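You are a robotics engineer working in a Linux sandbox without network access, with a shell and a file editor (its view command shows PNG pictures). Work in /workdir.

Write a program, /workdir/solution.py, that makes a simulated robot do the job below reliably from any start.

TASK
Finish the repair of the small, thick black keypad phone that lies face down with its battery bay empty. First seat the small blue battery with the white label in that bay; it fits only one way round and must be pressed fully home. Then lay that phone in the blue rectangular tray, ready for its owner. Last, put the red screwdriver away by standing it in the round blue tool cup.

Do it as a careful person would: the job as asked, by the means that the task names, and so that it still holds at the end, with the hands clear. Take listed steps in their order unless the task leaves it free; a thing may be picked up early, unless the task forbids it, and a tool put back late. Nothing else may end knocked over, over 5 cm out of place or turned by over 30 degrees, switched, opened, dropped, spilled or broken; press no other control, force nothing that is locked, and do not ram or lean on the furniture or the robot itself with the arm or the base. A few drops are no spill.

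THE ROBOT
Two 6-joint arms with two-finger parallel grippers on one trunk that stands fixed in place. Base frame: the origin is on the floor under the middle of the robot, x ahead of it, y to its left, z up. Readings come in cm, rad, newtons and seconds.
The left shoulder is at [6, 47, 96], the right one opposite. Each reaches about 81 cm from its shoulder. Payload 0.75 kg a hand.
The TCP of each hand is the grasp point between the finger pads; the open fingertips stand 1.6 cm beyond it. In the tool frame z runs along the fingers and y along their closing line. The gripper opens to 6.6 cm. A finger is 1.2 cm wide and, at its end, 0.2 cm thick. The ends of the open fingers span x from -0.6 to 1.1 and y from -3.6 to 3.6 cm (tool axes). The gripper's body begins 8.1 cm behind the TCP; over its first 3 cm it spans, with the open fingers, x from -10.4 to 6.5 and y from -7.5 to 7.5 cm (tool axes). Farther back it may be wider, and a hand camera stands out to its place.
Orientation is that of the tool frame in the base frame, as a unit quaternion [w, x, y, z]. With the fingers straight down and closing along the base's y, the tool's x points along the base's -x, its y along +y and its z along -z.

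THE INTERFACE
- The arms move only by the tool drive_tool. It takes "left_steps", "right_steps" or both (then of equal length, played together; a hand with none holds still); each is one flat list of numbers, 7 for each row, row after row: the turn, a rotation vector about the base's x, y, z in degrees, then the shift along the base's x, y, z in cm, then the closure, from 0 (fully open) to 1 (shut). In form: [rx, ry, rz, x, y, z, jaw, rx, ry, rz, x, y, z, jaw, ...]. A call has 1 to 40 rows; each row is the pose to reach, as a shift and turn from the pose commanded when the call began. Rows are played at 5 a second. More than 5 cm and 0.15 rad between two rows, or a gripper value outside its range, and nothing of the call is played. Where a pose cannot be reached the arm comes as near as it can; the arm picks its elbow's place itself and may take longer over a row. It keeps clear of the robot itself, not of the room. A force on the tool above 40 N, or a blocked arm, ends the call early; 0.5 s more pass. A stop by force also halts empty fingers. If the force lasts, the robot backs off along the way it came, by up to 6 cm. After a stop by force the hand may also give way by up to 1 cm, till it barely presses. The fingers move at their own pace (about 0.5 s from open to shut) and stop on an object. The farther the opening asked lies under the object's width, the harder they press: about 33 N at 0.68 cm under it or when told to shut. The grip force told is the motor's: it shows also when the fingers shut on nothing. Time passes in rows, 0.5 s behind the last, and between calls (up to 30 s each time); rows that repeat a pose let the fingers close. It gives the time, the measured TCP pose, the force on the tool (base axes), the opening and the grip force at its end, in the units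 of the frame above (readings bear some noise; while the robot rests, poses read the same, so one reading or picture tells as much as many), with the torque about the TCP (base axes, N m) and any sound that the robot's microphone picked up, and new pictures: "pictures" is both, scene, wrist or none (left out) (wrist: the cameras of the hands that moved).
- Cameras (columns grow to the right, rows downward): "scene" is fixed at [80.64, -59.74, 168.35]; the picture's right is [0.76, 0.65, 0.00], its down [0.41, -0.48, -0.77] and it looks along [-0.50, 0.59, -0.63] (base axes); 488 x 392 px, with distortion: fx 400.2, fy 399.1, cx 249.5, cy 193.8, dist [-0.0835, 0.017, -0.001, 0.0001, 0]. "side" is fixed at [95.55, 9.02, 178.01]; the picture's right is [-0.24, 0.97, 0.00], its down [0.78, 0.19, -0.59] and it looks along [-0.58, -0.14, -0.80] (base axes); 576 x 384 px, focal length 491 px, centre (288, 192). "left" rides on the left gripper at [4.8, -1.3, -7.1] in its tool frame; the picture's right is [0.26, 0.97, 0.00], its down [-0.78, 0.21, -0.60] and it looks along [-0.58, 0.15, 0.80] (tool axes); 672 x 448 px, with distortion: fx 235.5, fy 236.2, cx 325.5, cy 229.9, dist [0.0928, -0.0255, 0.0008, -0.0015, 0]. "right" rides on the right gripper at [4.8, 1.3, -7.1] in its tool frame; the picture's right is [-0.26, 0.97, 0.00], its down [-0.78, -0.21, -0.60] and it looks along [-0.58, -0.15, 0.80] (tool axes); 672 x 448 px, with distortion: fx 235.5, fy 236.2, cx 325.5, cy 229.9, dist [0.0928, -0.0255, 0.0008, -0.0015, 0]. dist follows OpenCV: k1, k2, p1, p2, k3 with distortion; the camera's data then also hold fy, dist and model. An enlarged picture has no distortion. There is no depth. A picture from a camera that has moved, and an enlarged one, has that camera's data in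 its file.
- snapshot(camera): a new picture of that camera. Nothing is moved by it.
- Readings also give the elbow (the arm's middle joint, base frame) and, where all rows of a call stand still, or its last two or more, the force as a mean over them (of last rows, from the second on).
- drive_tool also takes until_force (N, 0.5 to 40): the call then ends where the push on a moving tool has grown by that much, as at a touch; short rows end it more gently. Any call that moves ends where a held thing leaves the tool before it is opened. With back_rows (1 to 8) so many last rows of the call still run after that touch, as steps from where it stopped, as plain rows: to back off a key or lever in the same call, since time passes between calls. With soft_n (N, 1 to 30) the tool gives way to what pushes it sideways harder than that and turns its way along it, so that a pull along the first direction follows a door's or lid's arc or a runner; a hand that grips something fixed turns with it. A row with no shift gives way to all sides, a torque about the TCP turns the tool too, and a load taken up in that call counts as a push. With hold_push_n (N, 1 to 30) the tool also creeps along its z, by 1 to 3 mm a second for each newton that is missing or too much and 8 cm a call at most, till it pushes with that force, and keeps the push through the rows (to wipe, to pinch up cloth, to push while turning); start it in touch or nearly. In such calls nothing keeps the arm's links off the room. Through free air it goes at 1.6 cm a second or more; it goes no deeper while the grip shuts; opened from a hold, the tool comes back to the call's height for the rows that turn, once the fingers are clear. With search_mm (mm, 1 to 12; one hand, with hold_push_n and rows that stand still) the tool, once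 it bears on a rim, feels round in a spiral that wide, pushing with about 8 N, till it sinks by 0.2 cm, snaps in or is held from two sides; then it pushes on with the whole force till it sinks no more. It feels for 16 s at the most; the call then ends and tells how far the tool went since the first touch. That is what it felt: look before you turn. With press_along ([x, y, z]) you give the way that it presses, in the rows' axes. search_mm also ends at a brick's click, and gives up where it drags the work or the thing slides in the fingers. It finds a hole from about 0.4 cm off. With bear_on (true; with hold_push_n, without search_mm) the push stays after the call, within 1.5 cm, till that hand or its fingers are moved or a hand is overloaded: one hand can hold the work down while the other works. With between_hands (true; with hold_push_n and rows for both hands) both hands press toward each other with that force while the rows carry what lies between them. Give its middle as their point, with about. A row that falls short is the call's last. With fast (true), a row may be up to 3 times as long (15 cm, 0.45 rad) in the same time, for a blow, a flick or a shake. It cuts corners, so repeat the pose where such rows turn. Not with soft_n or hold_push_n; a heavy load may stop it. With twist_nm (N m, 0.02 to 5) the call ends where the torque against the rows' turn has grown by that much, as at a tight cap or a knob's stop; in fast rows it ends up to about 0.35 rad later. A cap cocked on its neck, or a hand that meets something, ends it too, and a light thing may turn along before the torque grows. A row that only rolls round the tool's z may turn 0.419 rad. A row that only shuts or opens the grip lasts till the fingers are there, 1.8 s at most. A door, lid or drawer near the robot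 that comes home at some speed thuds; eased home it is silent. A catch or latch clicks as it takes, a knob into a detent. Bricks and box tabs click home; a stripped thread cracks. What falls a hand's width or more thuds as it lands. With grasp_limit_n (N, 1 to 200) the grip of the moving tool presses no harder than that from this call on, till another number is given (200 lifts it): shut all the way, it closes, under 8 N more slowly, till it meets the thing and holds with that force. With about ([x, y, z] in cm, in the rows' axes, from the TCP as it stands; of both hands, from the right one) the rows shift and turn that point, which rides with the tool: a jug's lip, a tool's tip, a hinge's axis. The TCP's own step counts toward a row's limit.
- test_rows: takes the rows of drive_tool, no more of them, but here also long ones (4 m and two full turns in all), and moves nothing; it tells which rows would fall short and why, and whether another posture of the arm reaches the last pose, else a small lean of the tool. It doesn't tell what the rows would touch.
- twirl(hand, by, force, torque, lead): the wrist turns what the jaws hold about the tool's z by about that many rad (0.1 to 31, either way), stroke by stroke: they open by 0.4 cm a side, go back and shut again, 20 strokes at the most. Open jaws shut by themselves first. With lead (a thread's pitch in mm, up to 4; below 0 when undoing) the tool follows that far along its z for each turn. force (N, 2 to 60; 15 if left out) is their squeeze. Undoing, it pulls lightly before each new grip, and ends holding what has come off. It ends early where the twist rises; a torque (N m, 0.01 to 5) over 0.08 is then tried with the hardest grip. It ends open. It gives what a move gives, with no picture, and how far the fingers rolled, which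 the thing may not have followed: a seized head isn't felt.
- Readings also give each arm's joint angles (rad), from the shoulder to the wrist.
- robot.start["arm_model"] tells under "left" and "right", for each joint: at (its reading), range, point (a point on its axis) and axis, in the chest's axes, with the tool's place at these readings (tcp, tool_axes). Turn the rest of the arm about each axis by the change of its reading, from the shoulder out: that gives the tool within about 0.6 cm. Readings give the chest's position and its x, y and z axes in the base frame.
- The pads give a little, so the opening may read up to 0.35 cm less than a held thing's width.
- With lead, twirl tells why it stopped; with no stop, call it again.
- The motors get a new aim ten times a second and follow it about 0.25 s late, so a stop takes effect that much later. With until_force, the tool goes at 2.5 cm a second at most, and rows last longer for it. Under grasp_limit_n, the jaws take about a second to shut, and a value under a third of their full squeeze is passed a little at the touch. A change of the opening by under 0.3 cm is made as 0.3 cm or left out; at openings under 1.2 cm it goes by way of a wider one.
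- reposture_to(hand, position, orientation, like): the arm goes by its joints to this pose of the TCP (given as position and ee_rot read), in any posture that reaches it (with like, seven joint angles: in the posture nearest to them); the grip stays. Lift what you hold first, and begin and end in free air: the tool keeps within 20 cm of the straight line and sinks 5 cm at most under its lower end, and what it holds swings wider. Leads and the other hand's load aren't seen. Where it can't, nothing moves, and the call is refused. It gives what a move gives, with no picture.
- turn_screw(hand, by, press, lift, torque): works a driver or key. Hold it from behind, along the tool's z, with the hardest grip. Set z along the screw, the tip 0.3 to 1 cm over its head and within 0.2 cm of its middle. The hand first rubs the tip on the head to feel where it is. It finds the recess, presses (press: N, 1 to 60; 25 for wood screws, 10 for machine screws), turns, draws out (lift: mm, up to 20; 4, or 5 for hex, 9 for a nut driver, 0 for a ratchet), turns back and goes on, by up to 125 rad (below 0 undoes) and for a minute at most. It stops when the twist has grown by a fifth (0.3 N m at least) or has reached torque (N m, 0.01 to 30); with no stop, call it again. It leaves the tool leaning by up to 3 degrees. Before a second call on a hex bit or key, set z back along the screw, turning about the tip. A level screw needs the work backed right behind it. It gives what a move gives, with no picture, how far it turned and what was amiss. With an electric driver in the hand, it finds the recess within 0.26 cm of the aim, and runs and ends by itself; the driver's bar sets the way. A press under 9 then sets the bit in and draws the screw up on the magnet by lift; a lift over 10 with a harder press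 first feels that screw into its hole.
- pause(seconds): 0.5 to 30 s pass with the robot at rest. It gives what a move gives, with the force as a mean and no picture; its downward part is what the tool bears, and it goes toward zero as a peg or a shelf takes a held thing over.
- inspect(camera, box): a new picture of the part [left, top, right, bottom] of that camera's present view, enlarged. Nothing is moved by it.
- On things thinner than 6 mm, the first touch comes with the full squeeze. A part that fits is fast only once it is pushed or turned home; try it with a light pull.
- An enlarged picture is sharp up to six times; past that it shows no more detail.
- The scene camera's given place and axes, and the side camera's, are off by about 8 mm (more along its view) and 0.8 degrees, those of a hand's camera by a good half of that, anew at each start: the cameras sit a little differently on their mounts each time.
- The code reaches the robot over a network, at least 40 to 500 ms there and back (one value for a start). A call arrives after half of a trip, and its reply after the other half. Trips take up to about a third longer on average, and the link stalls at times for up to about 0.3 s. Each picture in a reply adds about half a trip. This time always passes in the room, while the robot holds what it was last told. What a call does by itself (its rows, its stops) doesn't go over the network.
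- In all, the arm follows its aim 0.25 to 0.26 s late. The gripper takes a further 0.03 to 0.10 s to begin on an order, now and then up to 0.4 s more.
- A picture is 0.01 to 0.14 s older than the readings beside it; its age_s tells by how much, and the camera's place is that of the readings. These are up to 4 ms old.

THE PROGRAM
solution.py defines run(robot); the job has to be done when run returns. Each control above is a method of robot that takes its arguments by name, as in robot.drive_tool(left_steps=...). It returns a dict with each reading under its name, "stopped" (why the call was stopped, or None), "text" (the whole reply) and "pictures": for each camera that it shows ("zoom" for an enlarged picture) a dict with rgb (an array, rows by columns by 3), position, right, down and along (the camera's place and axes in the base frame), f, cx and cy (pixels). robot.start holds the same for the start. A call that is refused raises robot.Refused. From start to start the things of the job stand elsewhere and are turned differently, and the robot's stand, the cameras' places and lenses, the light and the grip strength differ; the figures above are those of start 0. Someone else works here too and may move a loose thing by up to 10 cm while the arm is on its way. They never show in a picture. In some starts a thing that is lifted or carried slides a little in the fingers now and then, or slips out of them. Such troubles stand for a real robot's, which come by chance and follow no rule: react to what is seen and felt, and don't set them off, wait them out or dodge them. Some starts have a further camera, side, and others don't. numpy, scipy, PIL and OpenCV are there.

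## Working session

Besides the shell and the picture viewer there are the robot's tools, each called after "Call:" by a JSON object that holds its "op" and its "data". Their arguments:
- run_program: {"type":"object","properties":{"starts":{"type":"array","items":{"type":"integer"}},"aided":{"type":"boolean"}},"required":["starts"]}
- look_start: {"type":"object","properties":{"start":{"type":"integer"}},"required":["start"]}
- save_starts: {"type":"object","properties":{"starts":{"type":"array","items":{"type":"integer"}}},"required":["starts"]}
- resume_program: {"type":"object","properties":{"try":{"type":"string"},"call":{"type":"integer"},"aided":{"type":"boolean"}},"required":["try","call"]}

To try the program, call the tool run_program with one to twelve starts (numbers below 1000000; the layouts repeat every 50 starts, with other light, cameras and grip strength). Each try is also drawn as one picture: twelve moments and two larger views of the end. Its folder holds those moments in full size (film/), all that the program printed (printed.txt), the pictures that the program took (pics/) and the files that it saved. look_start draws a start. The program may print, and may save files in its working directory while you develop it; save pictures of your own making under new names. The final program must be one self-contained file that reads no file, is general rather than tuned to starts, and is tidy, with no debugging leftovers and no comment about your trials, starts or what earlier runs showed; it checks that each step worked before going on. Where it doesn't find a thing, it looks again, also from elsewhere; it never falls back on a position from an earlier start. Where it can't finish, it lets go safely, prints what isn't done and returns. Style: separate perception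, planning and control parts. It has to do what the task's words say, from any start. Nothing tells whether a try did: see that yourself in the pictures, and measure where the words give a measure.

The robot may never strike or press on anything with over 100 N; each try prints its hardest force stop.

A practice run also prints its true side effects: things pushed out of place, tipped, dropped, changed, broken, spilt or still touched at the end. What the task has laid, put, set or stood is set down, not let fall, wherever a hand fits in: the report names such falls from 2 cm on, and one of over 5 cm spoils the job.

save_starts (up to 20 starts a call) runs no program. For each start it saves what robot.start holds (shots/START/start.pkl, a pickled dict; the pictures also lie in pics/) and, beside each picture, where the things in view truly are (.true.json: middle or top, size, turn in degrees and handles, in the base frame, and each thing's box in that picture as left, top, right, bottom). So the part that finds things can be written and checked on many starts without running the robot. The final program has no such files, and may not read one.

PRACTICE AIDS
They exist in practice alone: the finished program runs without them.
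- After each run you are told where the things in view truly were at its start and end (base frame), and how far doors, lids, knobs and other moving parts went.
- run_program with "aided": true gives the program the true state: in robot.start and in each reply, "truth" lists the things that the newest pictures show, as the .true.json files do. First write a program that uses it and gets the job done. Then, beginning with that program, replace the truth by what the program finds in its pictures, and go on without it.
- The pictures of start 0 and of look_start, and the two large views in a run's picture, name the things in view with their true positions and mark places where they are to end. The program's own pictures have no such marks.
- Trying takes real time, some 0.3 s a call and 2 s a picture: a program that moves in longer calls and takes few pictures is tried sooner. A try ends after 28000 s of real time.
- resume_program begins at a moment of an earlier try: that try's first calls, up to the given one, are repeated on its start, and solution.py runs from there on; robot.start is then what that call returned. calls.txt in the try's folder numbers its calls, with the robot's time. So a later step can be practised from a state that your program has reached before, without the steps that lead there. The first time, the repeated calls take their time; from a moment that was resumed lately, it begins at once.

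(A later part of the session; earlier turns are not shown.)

```bash
cd /workdir && cat src/p3_planning.py
```

```text
# ---------------------------------------------------------------- planning: arm and hand

class Kinematics:
    """An arm as waist, shoulder, elbow and a spherical wrist (roll, pitch, roll)."""
    easy = np.array([(-1.9, -0.5, 0.9, -1.6, 0.5, -2.45), (1.9, 1.5, 2.1, 1.6, 1.7, 2.45)])
    margin = np.array([(0.5, 0.5, 0.26, 1.0, 0.3, 0.4), (0.5, 0.3, 0.3, 1.0, 0.3, 0.4)])

    def __init__(self, start, side):
        model = start["arm_model"][side]
        points = np.array(model["point"])
        self.shoulder = points[1] + start["chest position"]
        self.upper = np.linalg.norm(points[3] - points[1])
        self.fore = np.linalg.norm(points[5] - points[3])
        self.hand = np.linalg.norm(model["tcp"] - points[5])

    def forward(self, joints):
        waist, lean, bend, twist, pitch, roll = joints
        elbow = shift(*self.shoulder) @ turn("z", waist) @ turn("y", lean) @ shift(z=self.upper)
        wrist = elbow @ turn("y", bend) @ shift(z=self.fore)
        return wrist @ turn("z", twist) @ turn("y", pitch) @ turn("z", roll) @ shift(z=self.hand)

    def joints(self, poses, least_bend=0.0):
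        """The joints for a pose or an array of poses; where they are too far, the arm points at them."""
        wrist = poses[..., :3, 3] - self.hand * poses[..., :3, 2] - self.shoulder
        x, y, z = np.moveaxis(wrist, -1, 0)
        cosine = (x * x + y * y + z * z - self.upper ** 2 - self.fore ** 2) / (2 * self.upper * self.fore)
        bend = np.arccos(np.clip(cosine, -1, np.cos(least_bend)))
        waist = np.arctan2(y, x)
        lean = np.arctan2(np.hypot(x, y), z) - np.arctan2(self.fore * np.sin(bend), self.upper + self.fore * np.cos(bend))
        slope = lean + bend
        across = np.stack([-np.sin(waist), np.cos(waist), 0 * waist], -1)
        along = np.stack([np.cos(waist) * np.sin(slope), np.sin(waist) * np.sin(slope), np.cos(slope)], -1)
        rest = np.stack([np.cross(across, along), across, along], -2) @ poses[..., :3, :3]
        return np.stack([waist, lean, bend, np.arctan2(rest[..., 1, 2], rest[..., 0, 2]),
                         np.arccos(np.clip(rest[..., 2, 2], -1, 1)), np.arctan2(rest[..., 2, 1], -rest[..., 2, 0])], -1)

    def strain(self, poses, slack=1.0):
        """0 for easy poses, about 1 near a limit, infinite beyond `slack` times the margin."""
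        joints = self.joints(poses)
        excess = np.maximum(np.maximum((self.easy[0] - joints) / self.margin[0], (joints - self.easy[1]) / self.margin[1]), 0)
        return np.where(excess.max(-1) > slack, np.inf, np.sum(excess ** 2, -1))


FULL_OPENING = 6.6
FINGERTIP = np.array([0.43, 0.0, 1.6])
FINGER_SECTIONS = np.array([(1.6, -0.15, 1.0, 0.2), (-3.3, -1.5, 2.2, 2.1), (-5.0, -2.85, 2.85, 2.5), (-7.0, -2.1, 2.1, 2.6)])
HAND_PARTS = [box(np.linspace(-2.1, 2.1, 3), np.linspace(-7.6, 7.6, 9), (-7.2, -10)),
              box(np.linspace(2, 6.5, 3), np.linspace(-2.6, 2.6, 3), (-6.8, -9.4)),
              box(np.linspace(-11, -4, 4), np.linspace(-2.8, 2.8, 3), (-9.4, -14)),
              box((-4, 4), (-3.5, 3.5), (-13, -17, -21, -24))]
HAND_BODY = np.vstack(HAND_PARTS)


def finger_points(opening, side, depths):
    """The corners of a finger's cross-sections at these values of the tool's z."""
    z, *columns = FINGER_SECTIONS[::-1].T
    sections = zip(depths, *(np.interp(depths, z, column) for column in columns))
    return np.vstack([box((low, high), side * (opening / 2 + np.array([0, thickness])), [depth])
                      for depth, low, high, thickness in sections])


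def finger_hulls(opening):
    return [finger_points(opening, side, depths) for side in (-1, 1) for depths in ((1.6, -3.3), (-3.3, -5.0), (-5.0, -7.0))]


def outline_points(shape):
    """Points on the faces of a shape's bounding box, in its own frame."""
    low, high = shape.corners.min(0), shape.corners.max(0)
    return box(*(np.linspace(a, b, int((b - a) / 1.1) + 2) for a, b in zip(low, high)))


@dataclass
class Hand:
    """What a hand carries through the room: its opening, a held shape and that shape's pose in the tool frame."""
    opening: float = FULL_OPENING
    load: Shape = None
    grip: np.ndarray = None

    def tips(self):
        """Points of the fingers and the load."""
        points = [finger_points(self.opening, side, np.linspace(1.6, -7, 15)) for side in (-1, 1)]
        return np.vstack(points + ([apply(self.grip, outline_points(self.load))] if self.load else []))

    def hold(self):
        """The tool's pose in the frame of the load, which parallel fingers bring to their middle."""
        hold = inverse(self.grip)
        return shift(x=-hold[0, 3]) @ hold

    def hulls(self):
        return finger_hulls(self.opening) + ([apply(self.grip, self.load.corners)] if self.load else [])


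# ---------------------------------------------------------------- planning: clearance and routes

class Ground:
    """The part of the counter that is known to be there and free: where the things lay at first, and in front of that."""

    def __init__(self, things):
        points = np.vstack([apply(pose, shape.corners)[:, :2] for shape, pose in things.items() if shape is not CUP])
        self.low, self.high = np.minimum(points.min(0), (COUNTER_FRONT, np.inf)), points.max(0)
        self.sides = ConvexHull([*points, self.low, (self.low[0], self.high[1])]).equations

    def outside(self, points):
        """How far points are outside of it; below 0 within."""
        return (points[..., :2] @ self.sides[:, :2].T + self.sides[:, 2]).max(-1)


def distance_to(shape, points, hollow):
    """How far points, given in a shape's frame, are from it; 0 within."""
    extent = np.abs(shape.corners).max(0)
    dx, dy = np.moveaxis(np.abs(points[..., :2]) - extent[:2] + shape.rounding, -1, 0)
    outside = np.hypot(np.maximum(dx, 0), np.maximum(dy, 0)) + np.minimum(np.maximum(dx, dy), 0) - shape.rounding
    inside = -outside - (shape.wall if hollow else np.inf)
    return np.hypot(np.maximum(np.maximum(outside, inside), 0), np.maximum(points[..., 2] - extent[2], 0))


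def carried(poses, points):
    """Points of the tool frame as they lie for each of several tool poses."""
    return points @ np.swapaxes(poses[..., :3, :3], -1, -2) + poses[..., None, :3, 3]


def clearance(poses, hand, things, hollow=True):
    """For each tool pose the room around the hand. Its body needs more room, and stays over low clutter."""
    tips, body = carried(poses, hand.tips()), carried(poses, HAND_BODY)
    room = body[..., 2].min(-1) - COUNTER_Z - 2.0
    for shape, pose in things.items():
        local = inverse(pose)
        room = np.minimum(room, distance_to(shape, apply(local, tips), hollow).min(-1))
        room = np.minimum(room, distance_to(shape, apply(local, body), False).min(-1) - 0.7)
    return room


def height_of(poses, hand):
    return carried(poses, hand.tips())[..., 2].min(-1) - COUNTER_Z


def between(a, b, count):
    return [a + (b - a) * share for share in np.linspace(0, 1, count + 1)[1:]]


def route(kinematics, start, goal, hand, things):
    """The corners of the lowest clear way between two tool poses, or None. Between them the joints move evenly."""
    def poses_at(points):
        return np.array([kinematics.forward(point) for point in points])

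    def room(poses):
        return np.minimum(clearance(poses, hand, things), height_of(poses, hand))

    distance, angle = gap(start, goal)
    length = distance + 10 * angle
    joints = np.linspace(kinematics.joints(start), kinematics.joints(goal), 2 + int(angle / 0.5) * bool(hand.load))
    stations = poses_at(joints)
    heights, radii = height_of(stations, hand), np.linalg.norm(stations[:, :2, 3] - kinematics.shoulder[:2], axis=1)
    needed = min(0.6 + 0.06 * length, 2.0)
    allowed = np.minimum(room(stations[[0, -1]]), needed) - 0.15
    limits = (allowed[0], max(allowed.min(), 0.05) if length < 7 else needed - 0.15, max(allowed[1], 0.05))
    for height in (-np.inf if length < 7 else 2.5, 3.5, 5, 7, 9, 11, 14, 18, 23):
        raised = joints - np.outer(np.maximum(height - heights, 0) / radii, (0, 1, 0, 0, 0, 0))
        across = [point for a, b in zip(raised, raised[1:]) for point in between(a, b, int(length / (len(raised) - 1)) + 4)]
        legs = (between(joints[0], raised[0], 6), across, between(raised[-1], joints[-1], 6))
        if all(room(poses_at(leg)).min() >= limit for leg, limit in zip(legs, limits)):
            return [*poses_at(raised), goal]
    return None


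def dipped(tool):
    """A tool pose pitched down, if need be, so far that its camera sees what stands ahead on the counter."""
    pitch = max(np.arcsin(tool[2, 2]) + 0.33, 0)
    return pose_of(rotation_by(pitch * unit(np.cross((0, 0, 1), tool[:3, 2]))) @ tool[:3, :3], tool[:3, 3])


def viewpoint(arm, shown, work, things, ground, doubt, lowest):
    """A tool pose near `work`, turned like it and at least `lowest` higher, that shows some shapes at their poses well.

    The greater the doubt about their place, the more a full view counts against the way to go.
    A load is kept low and over the counter, an upright one so far from the edge that it could topple.
    """
    eye, span = arm.eye(), 1.0 + 0.5 * min(doubt, 2.0) + max(np.ptp(shape.corners[:, 2]) for shape in shown) / 8
    offsets = box(np.arange(-8, 9) * span, np.arange(-8, 9) * span, lowest + np.array([0, 0.8, 2, 3.5, 5.5, 8]) * span)
    poses = np.tile(work, (len(offsets), 1, 1))
    poses[:, :3, 3] += offsets

    def shares(shape, pose, error):
        edges = shape.edges(apply(inverse(pose) @ shift(z=lowest) @ work, eye.eye))
        points = apply(pose, edges[:, :3] + error) - offsets[:, None]
        return share_seen(edges, eye.shows(eye.project(apply(inverse(work), points)), 8))

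    share = np.mean([np.min([shares(shape, pose, error) for shape, pose in shown.items()], 0)
                     for error in ((doubt, 0, 0), (-doubt, 0, 0), (0, doubt, 0), (0, -doubt, 0))], 0)
    costs = np.linalg.norm(offsets * (1, 1, 2.0 if arm.hand.load else 0.6), axis=1) + 0.3 * arm.strain(poses, 1.4)
    costs += 200 * np.maximum(min(0.27 + 0.2 * doubt, 0.8) - share, 0) - (10 + 20 * doubt) * np.sqrt(np.minimum(share, 0.9))
    if arm.hand.load:
        load = apply(work @ arm.hand.grip, arm.hand.load.corners)
        middle = load.mean(0)
        costs += 2 * np.maximum(COUNTER_FRONT + 1.3 * np.ptp(load[:, 2]) - middle[0] - offsets[:, 0], 0)
        costs[ground.outside(middle + offsets) > max(ground.outside(middle), -3.0)] = np.inf
    for index in np.argsort(costs)[:600]:
        high_enough = np.hypot(*offsets[index, :2]) < 4 or height_of(poses[index], arm.hand) > 2.2
        if np.isfinite(costs[index]) and high_enough and clearance(poses[index], arm.hand, things, False) > 0.3 + 0.6 * doubt:
            return poses[index]
    return None


# ---------------------------------------------------------------- planning: holds, goals and detours

@dataclass
class Handling:
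    """How a thing is gripped: its width, the opening to come with, where along it, and how low the fingertips go.

    The first of the places and depths are the best; with the fingertips over `shallowest` a thing is not carried off.
    The tilt costs are for raising and for lowering the camera's side, which lets a long load fill the picture.
    The last cost is for a blind hold.
    """
    width: float
    opening: float
    places: tuple
    depths: tuple
    shallowest: float
    tilt_costs: tuple
    blind_cost: float = 0.0


PHONE_HANDLING = Handling(5.2, FULL_OPENING, (-0.2, -1.5, -3.0, -4.2), (0.3, 0.5, 0.7), 0.95, (1.5, 11.0))
HANDLING = {BATTERY: Handling(3.9, 5.2, (0.0, -1.3, 1.3, -2.4, 2.4), (0.1, 0.19, 0.28), 0.7, (5.0, 5.0)),
            PHONE: PHONE_HANDLING, LOADED_PHONE: PHONE_HANDLING,
            SCREWDRIVER: Handling(0.9, 2.4, (-3.8, -4.4, -2.8, -1.3, 0.0, 1.4, 2.7), (-0.45, -0.3), 0.3, (0.5, 0.5), 1.5)}


def hold_at(y, depth, yaw, tilt):
    """A tool pose in a thing's frame, with the fingertips' lower corner at a depth. The camera's side goes down by `tilt`."""
    return shift(0, y, depth + 0.55 * abs(np.sin(tilt))) @ turn("z", yaw) @ turn("y", np.pi - tilt) @ shift(*-FINGERTIP)


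def is_blind(holds):
    """Whether a hold has the thing's +y end behind the fingers, as the hand's camera sees it."""
    return holds[..., 1, 0] < 0


def holds_of(shape, places=None, depths=None, rolls=(0.0, 0.2, -0.2)):
    """The ways to grip a thing across, at so many of its places and depths, and what each costs."""
    handling, holds, costs = HANDLING[shape], [], []
    for y, depth, roll, yaw, tilt in itertools.product(handling.places[:places], handling.depths[:depths], rolls,
                                                       (np.pi / 2, -np.pi / 2), np.radians(np.arange(-30, 40, 6))):
        middle = shift(z=depth + 0.6 * abs(roll))
        holds.append(middle @ turn("y", roll) @ hold_at(y, 0, yaw, tilt))
        costs.append(0.5 * abs(y - handling.places[0]) + handling.tilt_costs[int(tilt > 0)] * tilt ** 2
                     + 10 * abs(roll) + 8 * (depth - handling.depths[0]) + handling.blind_cost * is_blind(holds[-1]))
    return np.array(holds), np.array(costs)


@dataclass
class Destination:
    """Where a thing may go: poses in the frame of a base (None: the room), their costs, and the way down to them."""
    base: Shape
    poses: np.ndarray
    costs: np.ndarray
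    rise: float

    def goals(self, things):
        return things[self.base] @ self.poses if self.base else self.poses


def standing_in_cup():
    """On its tip and leaning a little toward a near part of the rim, so that the tip does not skid when it is let go."""
    choices = list(itertools.product(np.radians(np.arange(0, 360, 12)), np.radians((-14, -8, 8, 14, 20)), (0.1, 0.8)))
    upright = turn("z", np.pi / 2) @ turn("x", -np.pi / 2) @ shift(y=-SCREWDRIVER.tip)
    poses = [turn("z", heading) @ shift(2.0 * np.sign(lean) - 8 * np.tan(lean), 0, CUP.floor + drop) @ turn("y", lean) @ upright
             for heading, lean, drop in choices]
    return Destination(CUP, np.array(poses), np.array([8 * abs(lean) + drop - 0.7 for _, lean, drop in choices]), 9.2)


def on_counter(pose):
    return Destination(None, pose[None], np.zeros(1), 2.5)


IN_BAY = Destination(PHONE, PHONE.seat[None], np.zeros(1), 2.5)
IN_TRAY = Destination(TRAY, np.array([shift(z=TRAY.floor) @ turn("z", yaw) for yaw in (0, np.pi)]), np.zeros(2), 4.3)
IN_CUP = standing_in_cup()
DESTINATIONS = {BATTERY: IN_BAY, PHONE: IN_TRAY, LOADED_PHONE: IN_TRAY, SCREWDRIVER: IN_CUP}


@dataclass
class Transfer:
    """A thing's way in one grip: the tool's pose in its frame, and its last pose in the frame of the destination's base."""
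    arm: object
    hold: np.ndarray
    goal: np.ndarray
    cost: float


def reach_costs(arm, poses, holds, rise, slack=1.0):
    """The cost of being at a thing and over it, for each of its poses (rows) and each hold (columns)."""
    tools = poses[:, None] @ holds
    return arm.strain(tools, slack) + 0.5 * arm.strain(shift(z=rise) @ tools, max(slack, 1.3))


def crowding(tools, hand, things, least, up=np.array([0, 0, 1])):
    """The cost of little room for tool poses and the way down to them."""
    room = np.min([clearance(shift(*rise * up) @ tools, hand, things) for rise in (0, 1.5, 4)], 0)
    return np.where(room < least, np.inf, 0.8 / np.maximum(room, 0.1))


def without(things, *shapes):
    return {shape: pose for shape, pose in things.items() if shape not in shapes}


def lies_flat(shape, pose):
    return abs(pose[2, 3] - COUNTER_Z - shape.rest_height) < 1e-3 and tilt_of(pose) < 1e-3


def near(points, things, distance):
    """The things that are, seen from above, at most so far from some of these points."""
    return [shape for shape, pose in things.items()
            if distance_to(shape, apply(inverse(pose), points * (1, 1, 0)), False).min() <= distance]


def supports_of(shape, pose, things):
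    """The things that a thing at this pose lies on, lies in or leans against."""
    if lies_flat(shape, pose) or not shape.may_lean:
        return []
    points = apply(pose, outline_points(shape) * (0.7 if tilt_of(pose) < 0.13 else 1.1))
    return near(points, without(things, shape, BATTERY, SCREWDRIVER), 0.0)


def riders_of(shape, things):
    return [other for other, pose in things.items() if shape in supports_of(other, pose, things)]


def neighbours_of(shape, things):
    return near(apply(things[shape], outline_points(shape)), without(things, shape), 2.5)


def is_stuck(shape, things):
    """Whether a thing has to be dragged free before a grip: there is no room for one, or a thin thing leans."""
    pose = things[shape]
    leans = tilt_of(pose) > 0.13 and apply(pose, shape.corners)[:, 2].min() < COUNTER_Z + 0.45
    return shape is BATTERY and leans or not len(grips_of(shape, things)[0])


def grips_of(shape, things):
    """The holds for picking a thing up where it lies, and their costs. One that doesn't lie flat takes any that fits."""
    pose, hand = things[shape], Hand(HANDLING[shape].opening)
    if not lies_flat(shape, pose):
        (holds, costs), least = holds_of(shape), 0.04
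    elif shape is SCREWDRIVER:
        (holds, costs), least = holds_of(shape, depths=1), 0.15
    else:
        (holds, costs), least = holds_of(shape, 3, 1, [0.0]), 0.3
    costs = costs + crowding(pose @ holds, hand, without(things, shape), least, pose[:3, 2])
    usable = np.isfinite(costs) & (height_of(pose @ holds, hand) > -0.15)
    return holds[usable], costs[usable]


def plan_transfer(arms, shape, destination, things, former=None):
    """The cheapest way to bring a thing to a destination in one grip, or None.

    A held thing keeps its grip, and holds like that of a former plan are preferred. What goes into the cup has to be in sight.
    """
    handling, plans = HANDLING[shape], []
    holder = [arm for arm in arms if arm.hand.load is shape]
    holds, grip_costs = (holder[0].hand.hold()[None], np.zeros(1)) if holder else grips_of(shape, things)
    if destination is IN_CUP:
        grip_costs = np.where(is_blind(holds), np.inf, grip_costs)
    if former:
        grip_costs = grip_costs + [2 * gap(hold, former.hold)[1] for hold in holds]
    for arm in holder or arms:
        if holder:
            first, costs = arm.pose[None], grip_costs
        else:
            first = things[shape] @ holds
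            costs = grip_costs + reach_costs(arm, things[shape][None], holds, 3.0, 1.2 if former else 1.0)[0]
        goals = destination.goals(things)
        costs = costs + destination.costs[:, None] + reach_costs(arm, goals, holds, destination.rise, 1.35 if holder else 1.2 if former else 1.0)
        costs = costs + 0.05 * np.abs(arm.kinematics.joints(goals[:, None] @ holds) - arm.kinematics.joints(first)).sum(-1)
        order = np.argsort(costs, axis=None)[:600]
        rows, columns = np.unravel_index(order[np.isfinite(costs.flat[order])], costs.shape)
        if len(rows):
            others = without(things, shape, PHONE if destination is IN_BAY else None)
            tools = goals[rows] @ holds[columns]
            totals = costs[rows, columns] + crowding(tools, Hand(handling.width + 0.5), others, 0.05 if holder else 0.2)
            best = np.argmin(totals)
            plans.append(Transfer(arm, holds[columns[best]], destination.poses[rows[best]], totals[best]))
    return min((plan for plan in plans if np.isfinite(plan.cost)), key=lambda plan: plan.cost, default=None)


def costs_to(arms, shape, things, goals):
    """The rough cost of bringing a thing from where it lies to each of many poses."""
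    holds, grip_costs = grips_of(shape, things)
    best = np.inf
    for arm in arms:
        costs = grip_costs + reach_costs(arm, things[shape][None], holds, 3.0)[0]
        few = np.argsort(costs)[:50]
        best = np.minimum(best, (costs[few] + reach_costs(arm, goals, holds[few], 2.5)).min(1, initial=np.inf))
    return best


def costs_from(arms, shape, things, starts):
    """The rough cost of bringing a thing from each of many poses to its destination."""
    destination, (holds, costs) = DESTINATIONS[shape], holds_of(shape, 1, 1, [0.0])
    return np.min([costs + reach_costs(arm, starts, holds, 3.0) + reach_costs(arm, destination.goals(things), holds, destination.rise).min(0)
                   for arm in arms], axis=(0, 2))


def free_spots(shape, things, ground):
    """Flat poses on the ground with room around them, and what each costs."""
    spots = np.array([flat_pose(x, y, yaw) @ shift(z=shape.rest_height) for x, y, yaw in itertools.product(
        *(np.arange(low, high, 2.0) for low, high in zip(ground.low + 0.6, ground.high)), np.radians(np.arange(0, 360, 15)))])
    spots = spots[(ground.outside(spots[:, :3, 3]) < -2.0) & (ground.outside(carried(spots, box([0], (-6, 6), [0]))).max(-1) < 1.0)]
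    outline = outline_points(shape)
    outline = outline[outline[:, 2] == outline[:, 2].min()]
    room = np.full(len(spots), 10.0)
    for other, pose in without(things, shape).items():
        room = np.minimum(room, distance_to(other, apply(inverse(pose), carried(spots, outline)), False).min(-1))
    return spots[room > 2.0], 0.3 * np.maximum(4.0 - room[room > 2.0], 0)


def nearest_spot(arm, things, ground):
    """A free spot near a hand where it can lay its load down, or None."""
    spots, costs = free_spots(arm.hand.load, things, ground)
    tools = spots @ inverse(arm.hand.grip)
    costs = costs + reach_costs(arm, spots, inverse(arm.hand.grip)[None], 2.5, 1.2)[:, 0]
    costs = costs + 0.3 * np.abs(arm.kinematics.joints(tools) - arm.kinematics.joints(arm.pose)) @ (8, 8, 4, 2, 2, 1)
    order = np.argsort(costs)[:300]
    costs = costs[order] + crowding(tools[order], Hand(), without(things, arm.hand.load), 0.5)
    return spots[order[np.argmin(costs)]] if np.isfinite(costs).any() else None


def plan_touch(arms, pose, yaws, things):
    """An arm and a tool pose, as upright as may be, with the fingertips at a level pose's origin; or None."""
    choices = list(itertools.product(yaws, np.radians(np.arange(-24, 31, 6))))
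    holds = np.array([hold_at(0, 0, yaw, tilt) for yaw, tilt in choices])
    tools, plans = pose @ holds, []
    for arm in arms:
        costs = [5 * tilt ** 2 + 0.5 * abs(np.cos(yaw)) + 0.03 * gap(tool, arm.pose)[0] + 0.3 * gap(tool, arm.pose)[1]
                 for (yaw, tilt), tool in zip(choices, tools)]
        costs = costs + reach_costs(arm, pose[None], holds, 3.0, 1.3)[0] + crowding(tools, Hand(1.0), things, 0.3)
        plans.append((costs.min(), arm, tools[np.argmin(costs)]))
    cost, arm, tool = min(plans, key=lambda plan: plan[0])
    return (arm, tool) if np.isfinite(cost) else None


def dragging_spot(shape, pose):
    """Where to put a fingertip on a thing to drag it: on its top, toward its low side if it leans."""
    corners = apply(pose, shape.corners[shape.corners[:, 2] == shape.corners[:, 2].max()])
    weights = 1 + np.tanh(corners[:, 2].mean() - corners[:, 2]) / 3
    return shift(*np.average(corners, 0, weights)) @ turn("z", yaw_of(pose))


def plan_drag(arm, tool, shape, things, ground):
    """A short, level shift that gives a thing the most room without running it into another."""
    headings, lengths = np.radians(np.arange(0, 360, 15)), np.arange(0, 10.1, 0.5)
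    shifts = lengths[:, None] * np.stack([np.cos(headings), np.sin(headings), 0 * headings], -1)[:, None]
    outline = apply(things[shape], outline_points(shape))
    foot = outline[outline[:, 2] < outline[:, 2].min() + 0.3]
    points, room = outline * (1, 1, 0) + shifts[:, :, None], 10.0
    for other, pose in without(things, shape).items():
        inside = other is TRAY and distance_to(other, apply(inverse(pose), foot), False).max() == 0
        room = np.minimum(room, distance_to(other, apply(inverse(pose), points), inside))
    overlap, lack = np.maximum(0.4 - room, 0).mean(-1), np.maximum(3.0 - room, 0)
    tools = np.tile(tool, (*shifts.shape[:2], 1, 1))
    tools[..., :3, 3] += shifts
    costs = lengths + 3 * lack.max(-1) + 8 * lack.mean(-1) + np.minimum(arm.strain(tools, 1.4), 30)
    costs += 3 * np.maximum(ground.outside(things[shape][:3, 3] + shifts) + 3, 0)
    costs += 50 * (np.logical_or.accumulate(overlap > overlap[:, :1] + 0.005, axis=1) | (lengths < 1.5))
    return shifts[np.unravel_index(np.argmin(costs), costs.shape)]


def onward_cost(arms, shape, things):
    """What the transfers cost that are still to come and that depend on where a thing lies."""
    if shape is PHONE:
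        seating, laying = plan_transfer(arms, BATTERY, IN_BAY, things), plan_transfer(arms, PHONE, IN_TRAY, things)
        return (seating.cost if seating else np.inf) + (laying.cost if laying else 8.0)
    plan = plan_transfer(arms, shape, DESTINATIONS[shape], things)
    return plan.cost if plan else np.inf


def plan_detour(arms, shape, things, ground):
    """The best free spot to bring a thing to first, and what the whole then costs."""
    spots, costs = free_spots(shape, things, ground)
    if not len(spots):
        return None, np.inf
    costs = costs + 0.03 * np.linalg.norm((spots - things[shape])[:, :2, 3], axis=1)
    onward = costs_from(arms, shape, things, spots)
    if shape is PHONE:
        onward = np.minimum(onward, 8.0) + costs_to(arms, BATTERY, things, spots @ PHONE.seat)
    rough = costs + costs_to(arms, shape, things, spots) + onward
    best = (None, np.inf)
    for rank, index in enumerate(np.argsort(rough)[:120]):
        if not np.isfinite(rough[index]) or rank >= 15 and best[0] is not None:
            break
        first = plan_transfer(arms, shape, on_counter(spots[index]), things)
        total = first.cost + costs[index] + onward_cost(arms, shape, {**things, shape: spots[index]}) if first else np.inf
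        if total < best[1]:
            best = (spots[index], total)
    return best
```

```bash
cd /workdir && cat src/p4_control.py
```

```text
# ---------------------------------------------------------------- control: the arms

class Setback(Exception):
    """Something went wrong that a fresh attempt may put right."""


class Lost(Setback):
    """A thing was not found anywhere."""


class Arm:
    """One arm with its gripper and camera.

    The readings are off by a lean and an offset that change slowly with the posture. They are
    measured against things that lie flat, and `pose` and all targets are free of them.
    """
    play = np.array([2.5, 19, 5, 1, 2, 2]) * 1e-3
    sag = np.array([0, 26, 0, 0, 0, 0]) * 1e-3
    least_bend = 0.5

    def __init__(self, robot, side):
        self.robot, self.side = robot, side
        self.kinematics = Kinematics(robot.start, side)
        self.lean, self.offset, self.mount = np.eye(3), np.zeros(3), np.eye(4)
        self.hand, self.jaw, self.snap_heard = Hand(), 0.0, False
        self.note(robot.start)
        self.first_picture, self.first_reading = robot.start["pictures"][side], self.reading

    def note(self, reply):
        w, x, y, z = reply[self.side + "_ee_rot"]
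        self.reading = pose_of(Rotation.from_quat([x, y, z, w]).as_matrix(), reply[self.side + "_position"])
        self.hand.opening = float(reply[self.side + "_opening"])
        self.bears_on = reply[self.side + "_wrist_force"][2] > 15

    @property
    def pose(self):
        return pose_of(self.lean @ self.reading[:3, :3], self.reading[:3, 3] + self.offset)

    def as_read(self, pose):
        return pose_of(self.lean.T @ pose[:3, :3], pose[:3, 3] - self.offset)

    def strain(self, poses, slack=1.0):
        return self.kinematics.strain(poses, slack)

    def levelled(self, seen, yaw=None):
        """The turn about the tool that makes a pose level, and gives it this yaw if given; and the pose so turned."""
        rotation = rotation_by(unit(np.cross(seen[:3, 2], (0, 0, 1))) * tilt_of(seen))
        if yaw is not None:
            rotation = rotation_by((0, 0, yaw - yaw_of(rotation @ seen[:3, :3]))) @ rotation
        tool = self.pose[:3, 3]
        return rotation, pose_of(rotation @ seen[:3, :3], tool + rotation @ (seen[:3, 3] - tool))

    def drive(self, readings, **options):
        """Play a row for each of these poses, given as they would be read."""
        base, reply = self.reading, None
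        for first in range(0, len(readings), 40):
            chunk = readings[first:first + 40]
            rows = [[*np.degrees(rotation_vector(pose @ inverse(base))), *(pose - base)[:3, 3], self.jaw] for pose in chunk]
            reply = self.robot.drive_tool(**{self.side + "_steps": np.ravel(rows).tolist()}, **options)
            self.note(reply)
            self.snap_heard |= any(sound in reply["text"].partition("heard:")[2] for sound in ("snap", "click"))
            base = chunk[-1]
            if reply["stopped"]:
                break
        return reply

    def rows(self, corners, stride):
        """Poses that lead through the corners, each joint pushed through its play and let off at the end, less the arm's sag."""
        start = joints = self.kinematics.joints(self.reading)
        points = []
        for corner in corners:
            target = self.kinematics.joints(self.as_read(corner), self.least_bend)
            change = target - joints
            span = max(np.abs(change[:3]) @ (60, 60, 45) + np.abs(change[3:5]).sum() * 20, np.abs(change[5]) * 28)
            if span < 0.02:
                continue
            push = np.clip(change / 0.002, -1, 1) * self.play
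            points += [point + push for point in [joints, *between(joints, target, int(span / stride) + 1), target]]
            joints = target
        poses = [self.reading]
        for point in points + [joints]:
            pose = self.kinematics.forward(point - self.sag * (np.sin(point) - np.sin(start)))
            distance, angle = gap(poses[-1], pose)
            count = int(max(distance / 4.8, angle / 0.145)) + 1
            poses += [blend(poses[-1], pose, (step + 1) / count) for step in range(count)]
        return poses[1:]

    def move(self, *corners, stride=4.0):
        reply = self.drive(self.rows(corners, stride))
        if self.hand.load and self.hand.opening < 0.5 * HANDLING[self.hand.load].width:
            raise Setback(f"the {self.hand.load.name} slipped out of the fingers")
        if reply["stopped"]:
            raise Setback(f"the {self.side} arm was stopped: {reply['stopped']}")

    def slide(self, target, stride=1.5):
        """Move along a straight line."""
        count = int(gap(self.pose, target)[0] / 5) + 1
        self.move(*(blend(self.pose, target, (step + 1) / count) for step in range(count)), stride=stride)

    def settle(self, target, tolerance=0.1, goes=4):
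        """Move straight to a near target, and correct until the reading is within the tolerance or the hand bears on something."""
        for _ in range(goes):
            distance, angle = gap(self.pose, target)
            if distance + 4 * angle < tolerance or self.bears_on and target[2, 3] < self.pose[2, 3]:
                break
            self.slide(target)

    def touch_down(self, target, tolerance):
        """Lower the load to where it rests. It may touch early, and then every correction only adds to the push."""
        self.settle(target, tolerance, goes=2)

    def rise(self, height):
        """Move straight up. After a press that takes several goes, since the soft joints unwind first."""
        target = shift(z=height) @ self.pose
        for _ in range(6):
            self.slide(target)
            if target[2, 3] - self.pose[2, 3] < 0.3 + 0.2 * height:
                break

    def travel(self, target, things):
        corners = route(self.kinematics, self.pose, target, self.hand, things)
        if corners is None:
            raise Setback(f"the {self.side} hand has no clear way")
        self.move(*corners, stride=3.0 if self.hand.load else 4.0)

    def set_opening(self, opening):
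        self.jaw = float(np.clip(1 - opening / FULL_OPENING, 0, 1))
        self.drive([self.reading] * 2)

    def press(self, force, way=np.zeros(3)):
        """Press straight down for some seconds, then go along a level way while pressing on."""
        stroke = between(self.reading, shift(*way) @ self.reading, int(np.linalg.norm(way) / 0.4) + 1)
        self.drive([self.reading] * 14 + stroke, hold_push_n=force, press_along=[0, 0, -1])

    def eye(self):
        """The hand's camera in the tool frame, with the fingers and the load marked as hidden."""
        view = View(self.first_picture, self.mount @ inverse(self.first_reading))
        for hull in self.hand.hulls():
            view.hide(hull)
        return view

    def calibrate(self):
        """Find how the camera sits on its mount, from the open fingers before two backgrounds."""
        first = View(self.first_picture, inverse(self.first_reading))
        sighting = find_fingers([first, View(zoom(self.robot, self.side, first, FINGERS.corners, 1.0), inverse(self.reading))])
        self.mount = inverse(sighting.pose)
        return sighting.support > 0.5

    def view(self, points=None, margin=0.0):
        """A new picture with the fingers marked as hidden, enlarged around some points if these are given."""
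        if points is None:
            picture = self.robot.snapshot(camera=self.side)["pictures"][self.side]
        else:
            picture = zoom(self.robot, self.side, self.eye(), apply(inverse(self.pose), points), margin)
        view = View(picture, self.pose @ self.mount @ inverse(self.reading))
        for hull in finger_hulls(self.hand.opening):
            view.hide(apply(self.pose, hull))
        return view


def zoom(robot, camera, view, points, margin):
    """An enlarged picture of what a camera's view shows of some points and a margin around them."""
    pixels, pad = view.project(points), margin * view.scale(points)
    low = np.clip(pixels.min(0) - pad, 0, view.size - 60)
    high = np.clip(pixels.max(0) + pad, low + 60, view.size)
    return robot.inspect(camera=camera, box=[int(value) for value in (*low, *high)])["pictures"]["zoom"]


# ---------------------------------------------------------------- control: looking

class FixedCamera:
    """A camera in the room. It remembers where it saw things that no hand has touched since.

    Its offset is measured against the first sighting of such a thing by a hand's camera.
    """

    def __init__(self, robot, name, arms):
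        self.robot, self.name, self.arms = robot, name, arms
        self.eye = np.array(robot.start["pictures"][name]["position"])
        self.seen, self.offset = {}, None

    def view(self, points=None, margin=0.0):
        """A new picture with the hands marked as hidden, enlarged around some points if these are given."""
        if points is None:
            view = View(self.robot.snapshot(camera=self.name)["pictures"][self.name])
        else:
            view = View(zoom(self.robot, self.name, View(self.robot.start["pictures"][self.name]), points, margin))
        for arm in self.arms:
            for hull in arm.hand.hulls() + HAND_PARTS:
                view.hide(apply(arm.pose, hull), 0.6)
        return view

    def view_of(self, area):
        return self.view(box(area[:2], area[2:], (COUNTER_Z, COUNTER_Z + 4)))

    def grounded(self, shape, pose):
        """A sighting slid along its ray to the counter, since the ray is known better than the distance."""
        ray = pose[:3, 3] - self.eye
        return shift(*ray * (COUNTER_Z + shape.rest_height - pose[2, 3]) / ray[2]) @ pose

    def corrected(self, pose):
        return pose if self.offset is None else shift(*self.offset) @ pose


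class Lookout:
    """Keeps the poses of the things that no hand holds, as the cameras show them."""
    area = (22, 72, -44, 48)
    tiles = ((24, 64, -38, 2), (24, 64, -16, 24), (24, 64, 6, 46))

    def __init__(self, robot, arms):
        self.cameras = [FixedCamera(robot, name, arms) for name in ("side", "scene") if name in robot.start["pictures"]]
        self.things = {}

    def put(self, shape, pose):
        """Note a thing's pose. What lies on the thing goes along."""
        if shape in self.things:
            pose = like(shape, pose, self.things[shape])
            for rider in riders_of(shape, self.things):
                self.things[rider] = pose @ inverse(self.things[shape]) @ self.things[rider]
        self.things[shape] = pose

    def touch(self, shape):
        """Note that a thing may have been shifted or turned."""
        for camera in self.cameras:
            camera.seen.pop(shape, None)

    def take(self, shape):
        """Strike a thing off; gives its pose."""
        self.touch(shape)
        return self.things.pop(shape)

    def witness(self, shape, pose):
        """The fixed camera that saw a thing at about this pose, or None."""
        return next((camera for camera in self.cameras
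                     if shape in camera.seen and not has_moved(shape, pose, camera.corrected(camera.seen[shape]), 4.5)), None)

    def rests(self, shape, pose):
        """Whether a thing seen at this pose lies on the bare counter."""
        if not shape.may_lean or self.witness(shape, pose) and lies_flat(shape, self.things[shape]) and tilt_of(pose) < 0.2:
            return True
        level = abs(pose[2, 3] - COUNTER_Z - shape.rest_height) < 2.3 and tilt_of(pose) < 0.13
        return level and not supports_of(shape, pose, self.things)

    def put_as_seen(self, shape, pose):
        self.put(shape, laid_flat(shape, pose) if self.rests(shape, pose) else pose)

    def look_of(self, shape):
        return PHONE_BACK if shape is PHONE and riders_of(PHONE, self.things) else shape

    def is_masked(self, shape):
        """Whether a thing may not be recognised for what lies on it."""
        return self.look_of(shape) is PHONE_BACK and covers_plate(against_seat(self.things))

    def spot(self, shape, view, area, enlarged):
        """Search a view for a thing; gives the likely pose that an enlarged picture bears out best, or None."""
        def confirmed(candidates):
            for candidate in candidates:
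                if candidate.support > 0.6 * shape.least_support:
                    close = enlarged(apply(candidate.pose, shape.corners), 2.5)
                    sighting = recognise(self.look_of(shape), close, candidate.pose, 2.0)
                    if sighting and in_plain_view(shape, close, sighting):
                        yield sighting

        for lift in (0.0, 1.4, 3.0) if shape.may_lean and shape in self.things else (0.0,):
            sighting = best_of(confirmed(search(self.look_of(shape), view, area, lift)[:2]))
            if sighting:
                return sighting.pose
        return None

    def locate(self, camera, shape, view, area):
        """Search a fixed camera's view for a thing; gives its pose, or None."""
        pose = self.spot(shape, view, area, camera.view)
        if pose is None or supports_of(shape, camera.corrected(pose), self.things):
            return pose
        return camera.grounded(shape, pose)

    def note(self, camera, shape, pose):
        """Note a fixed camera's sighting."""
        self.touch(shape)
        self.put_as_seen(shape, camera.corrected(pose))
        camera.seen[shape] = pose

    def find(self, shapes):
        """Search the fixed cameras' pictures: where the things last were, whole, and in parts. Gives those not found."""
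        missing = list(shapes)
        last = [around(self.things[shape], 14) for shape in shapes if shape in self.things]
        for area, camera in itertools.product((*last, self.area, *self.tiles), self.cameras):
            view = missing and (camera.view() if area is self.area else camera.view_of(area))
            for shape in list(missing):
                pose = self.locate(camera, shape, view, area)
                if pose is not None:
                    self.note(camera, shape, pose)
                    missing.remove(shape)
        return missing

    def watch(self, shape):
        """Look for a thing with the fixed cameras around where it was; gives the camera that sees it, and its pose there."""
        area = around(self.things[shape], 13)
        for camera in sorted(self.cameras, key=lambda camera: shape not in camera.seen):
            pose = self.locate(camera, shape, camera.view_of(area), area)
            if pose is not None:
                return camera, pose
        return None, None

    def was_moved(self, shape):
        """Whether a fixed camera shows a thing at another place than before; that place is noted."""
        camera, pose = self.watch(shape)
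        moved = camera and (has_moved(shape, pose, camera.seen[shape], 1.5) if shape in camera.seen
                            else has_moved(shape, camera.corrected(pose), self.things[shape], 4.5))
        if moved:
            self.note(camera, shape, pose)
        return bool(moved)

    def sighting(self, arm, shape, doubt):
        """A hand camera's sighting of a thing, or None. The hand's lean makes the doubt grow with the distance."""
        guess = self.things[shape]
        doubt *= max(np.linalg.norm((arm.pose @ arm.eye().pose - guess)[:3, 3]) / 13, 1)
        return recognise(self.look_of(shape), self.covered(arm.view(apply(guess, shape.corners), doubt + 0.4), arm, shape), guess, doubt)

    def look(self, arm, shape, doubt):
        """Sight a thing with a hand's camera where it is expected; tells whether it was seen."""
        sighting = self.sighting(arm, shape, doubt)
        if sighting:
            self.accept(arm, shape, sighting.pose)
        return sighting is not None

    def glance(self, arm, shape, doubt):
        """Sight a thing on the side, if enough of it shows, and learn nothing else from it."""
        sighting = self.sighting(arm, shape, doubt)
        if sighting and sighting.seen > 0.45:
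            self.put_as_seen(shape, sighting.pose)

    def look_around(self, arm, shape, area):
        """Search all of a hand camera's picture for a thing; tells whether it was seen."""
        def view(*part):
            return self.covered(arm.view(*part), arm, None)

        pose = self.spot(shape, view(), area, view)
        if pose is not None:
            self.accept(arm, shape, pose)
        return pose is not None

    def covered(self, view, arm, shape):
        """The view with what the hand's load covers marked as hidden, and what lies on the thing."""
        if arm.hand.load:
            view.hide(apply(arm.pose @ arm.hand.grip, arm.hand.load.corners))
        for rider in riders_of(shape, self.things):
            view.hide(apply(self.things[rider], rider.corners))
        return view

    def measure_grip(self, arm):
        """Measure how the load lies in the hand; tells whether it was seen."""
        load, expected = arm.hand.load, arm.pose @ arm.hand.grip
        pivot = apply(inverse(arm.hand.grip), FINGERTIP) * (0, 1, 0)
        sighting = recognise_held(load, arm.view(apply(expected, load.corners), 1.5), expected, pivot)
        if sighting:
            arm.hand.grip = inverse(arm.pose) @ sighting.pose
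        return sighting is not None

    def accept(self, arm, shape, seen):
        """Note a hand camera's sighting, and learn from it the errors of the arm and of the fixed camera."""
        camera = self.witness(shape, seen)
        if self.rests(shape, seen):
            rotation, level = arm.levelled(seen, yaw_of(like(shape, camera.seen[shape], seen)) if camera else None)
            seen = laid_flat(shape, level)
            arm.lean, arm.offset = rotation @ arm.lean, arm.offset + (seen - level)[:3, 3]
        self.put(shape, seen)
        if camera and camera.offset is None:
            camera.offset = (seen - camera.seen[shape])[:3, 3] * (1, 1, 0)
            for other in without(camera.seen, shape):
                self.things[other] = camera.corrected(self.things[other])
```

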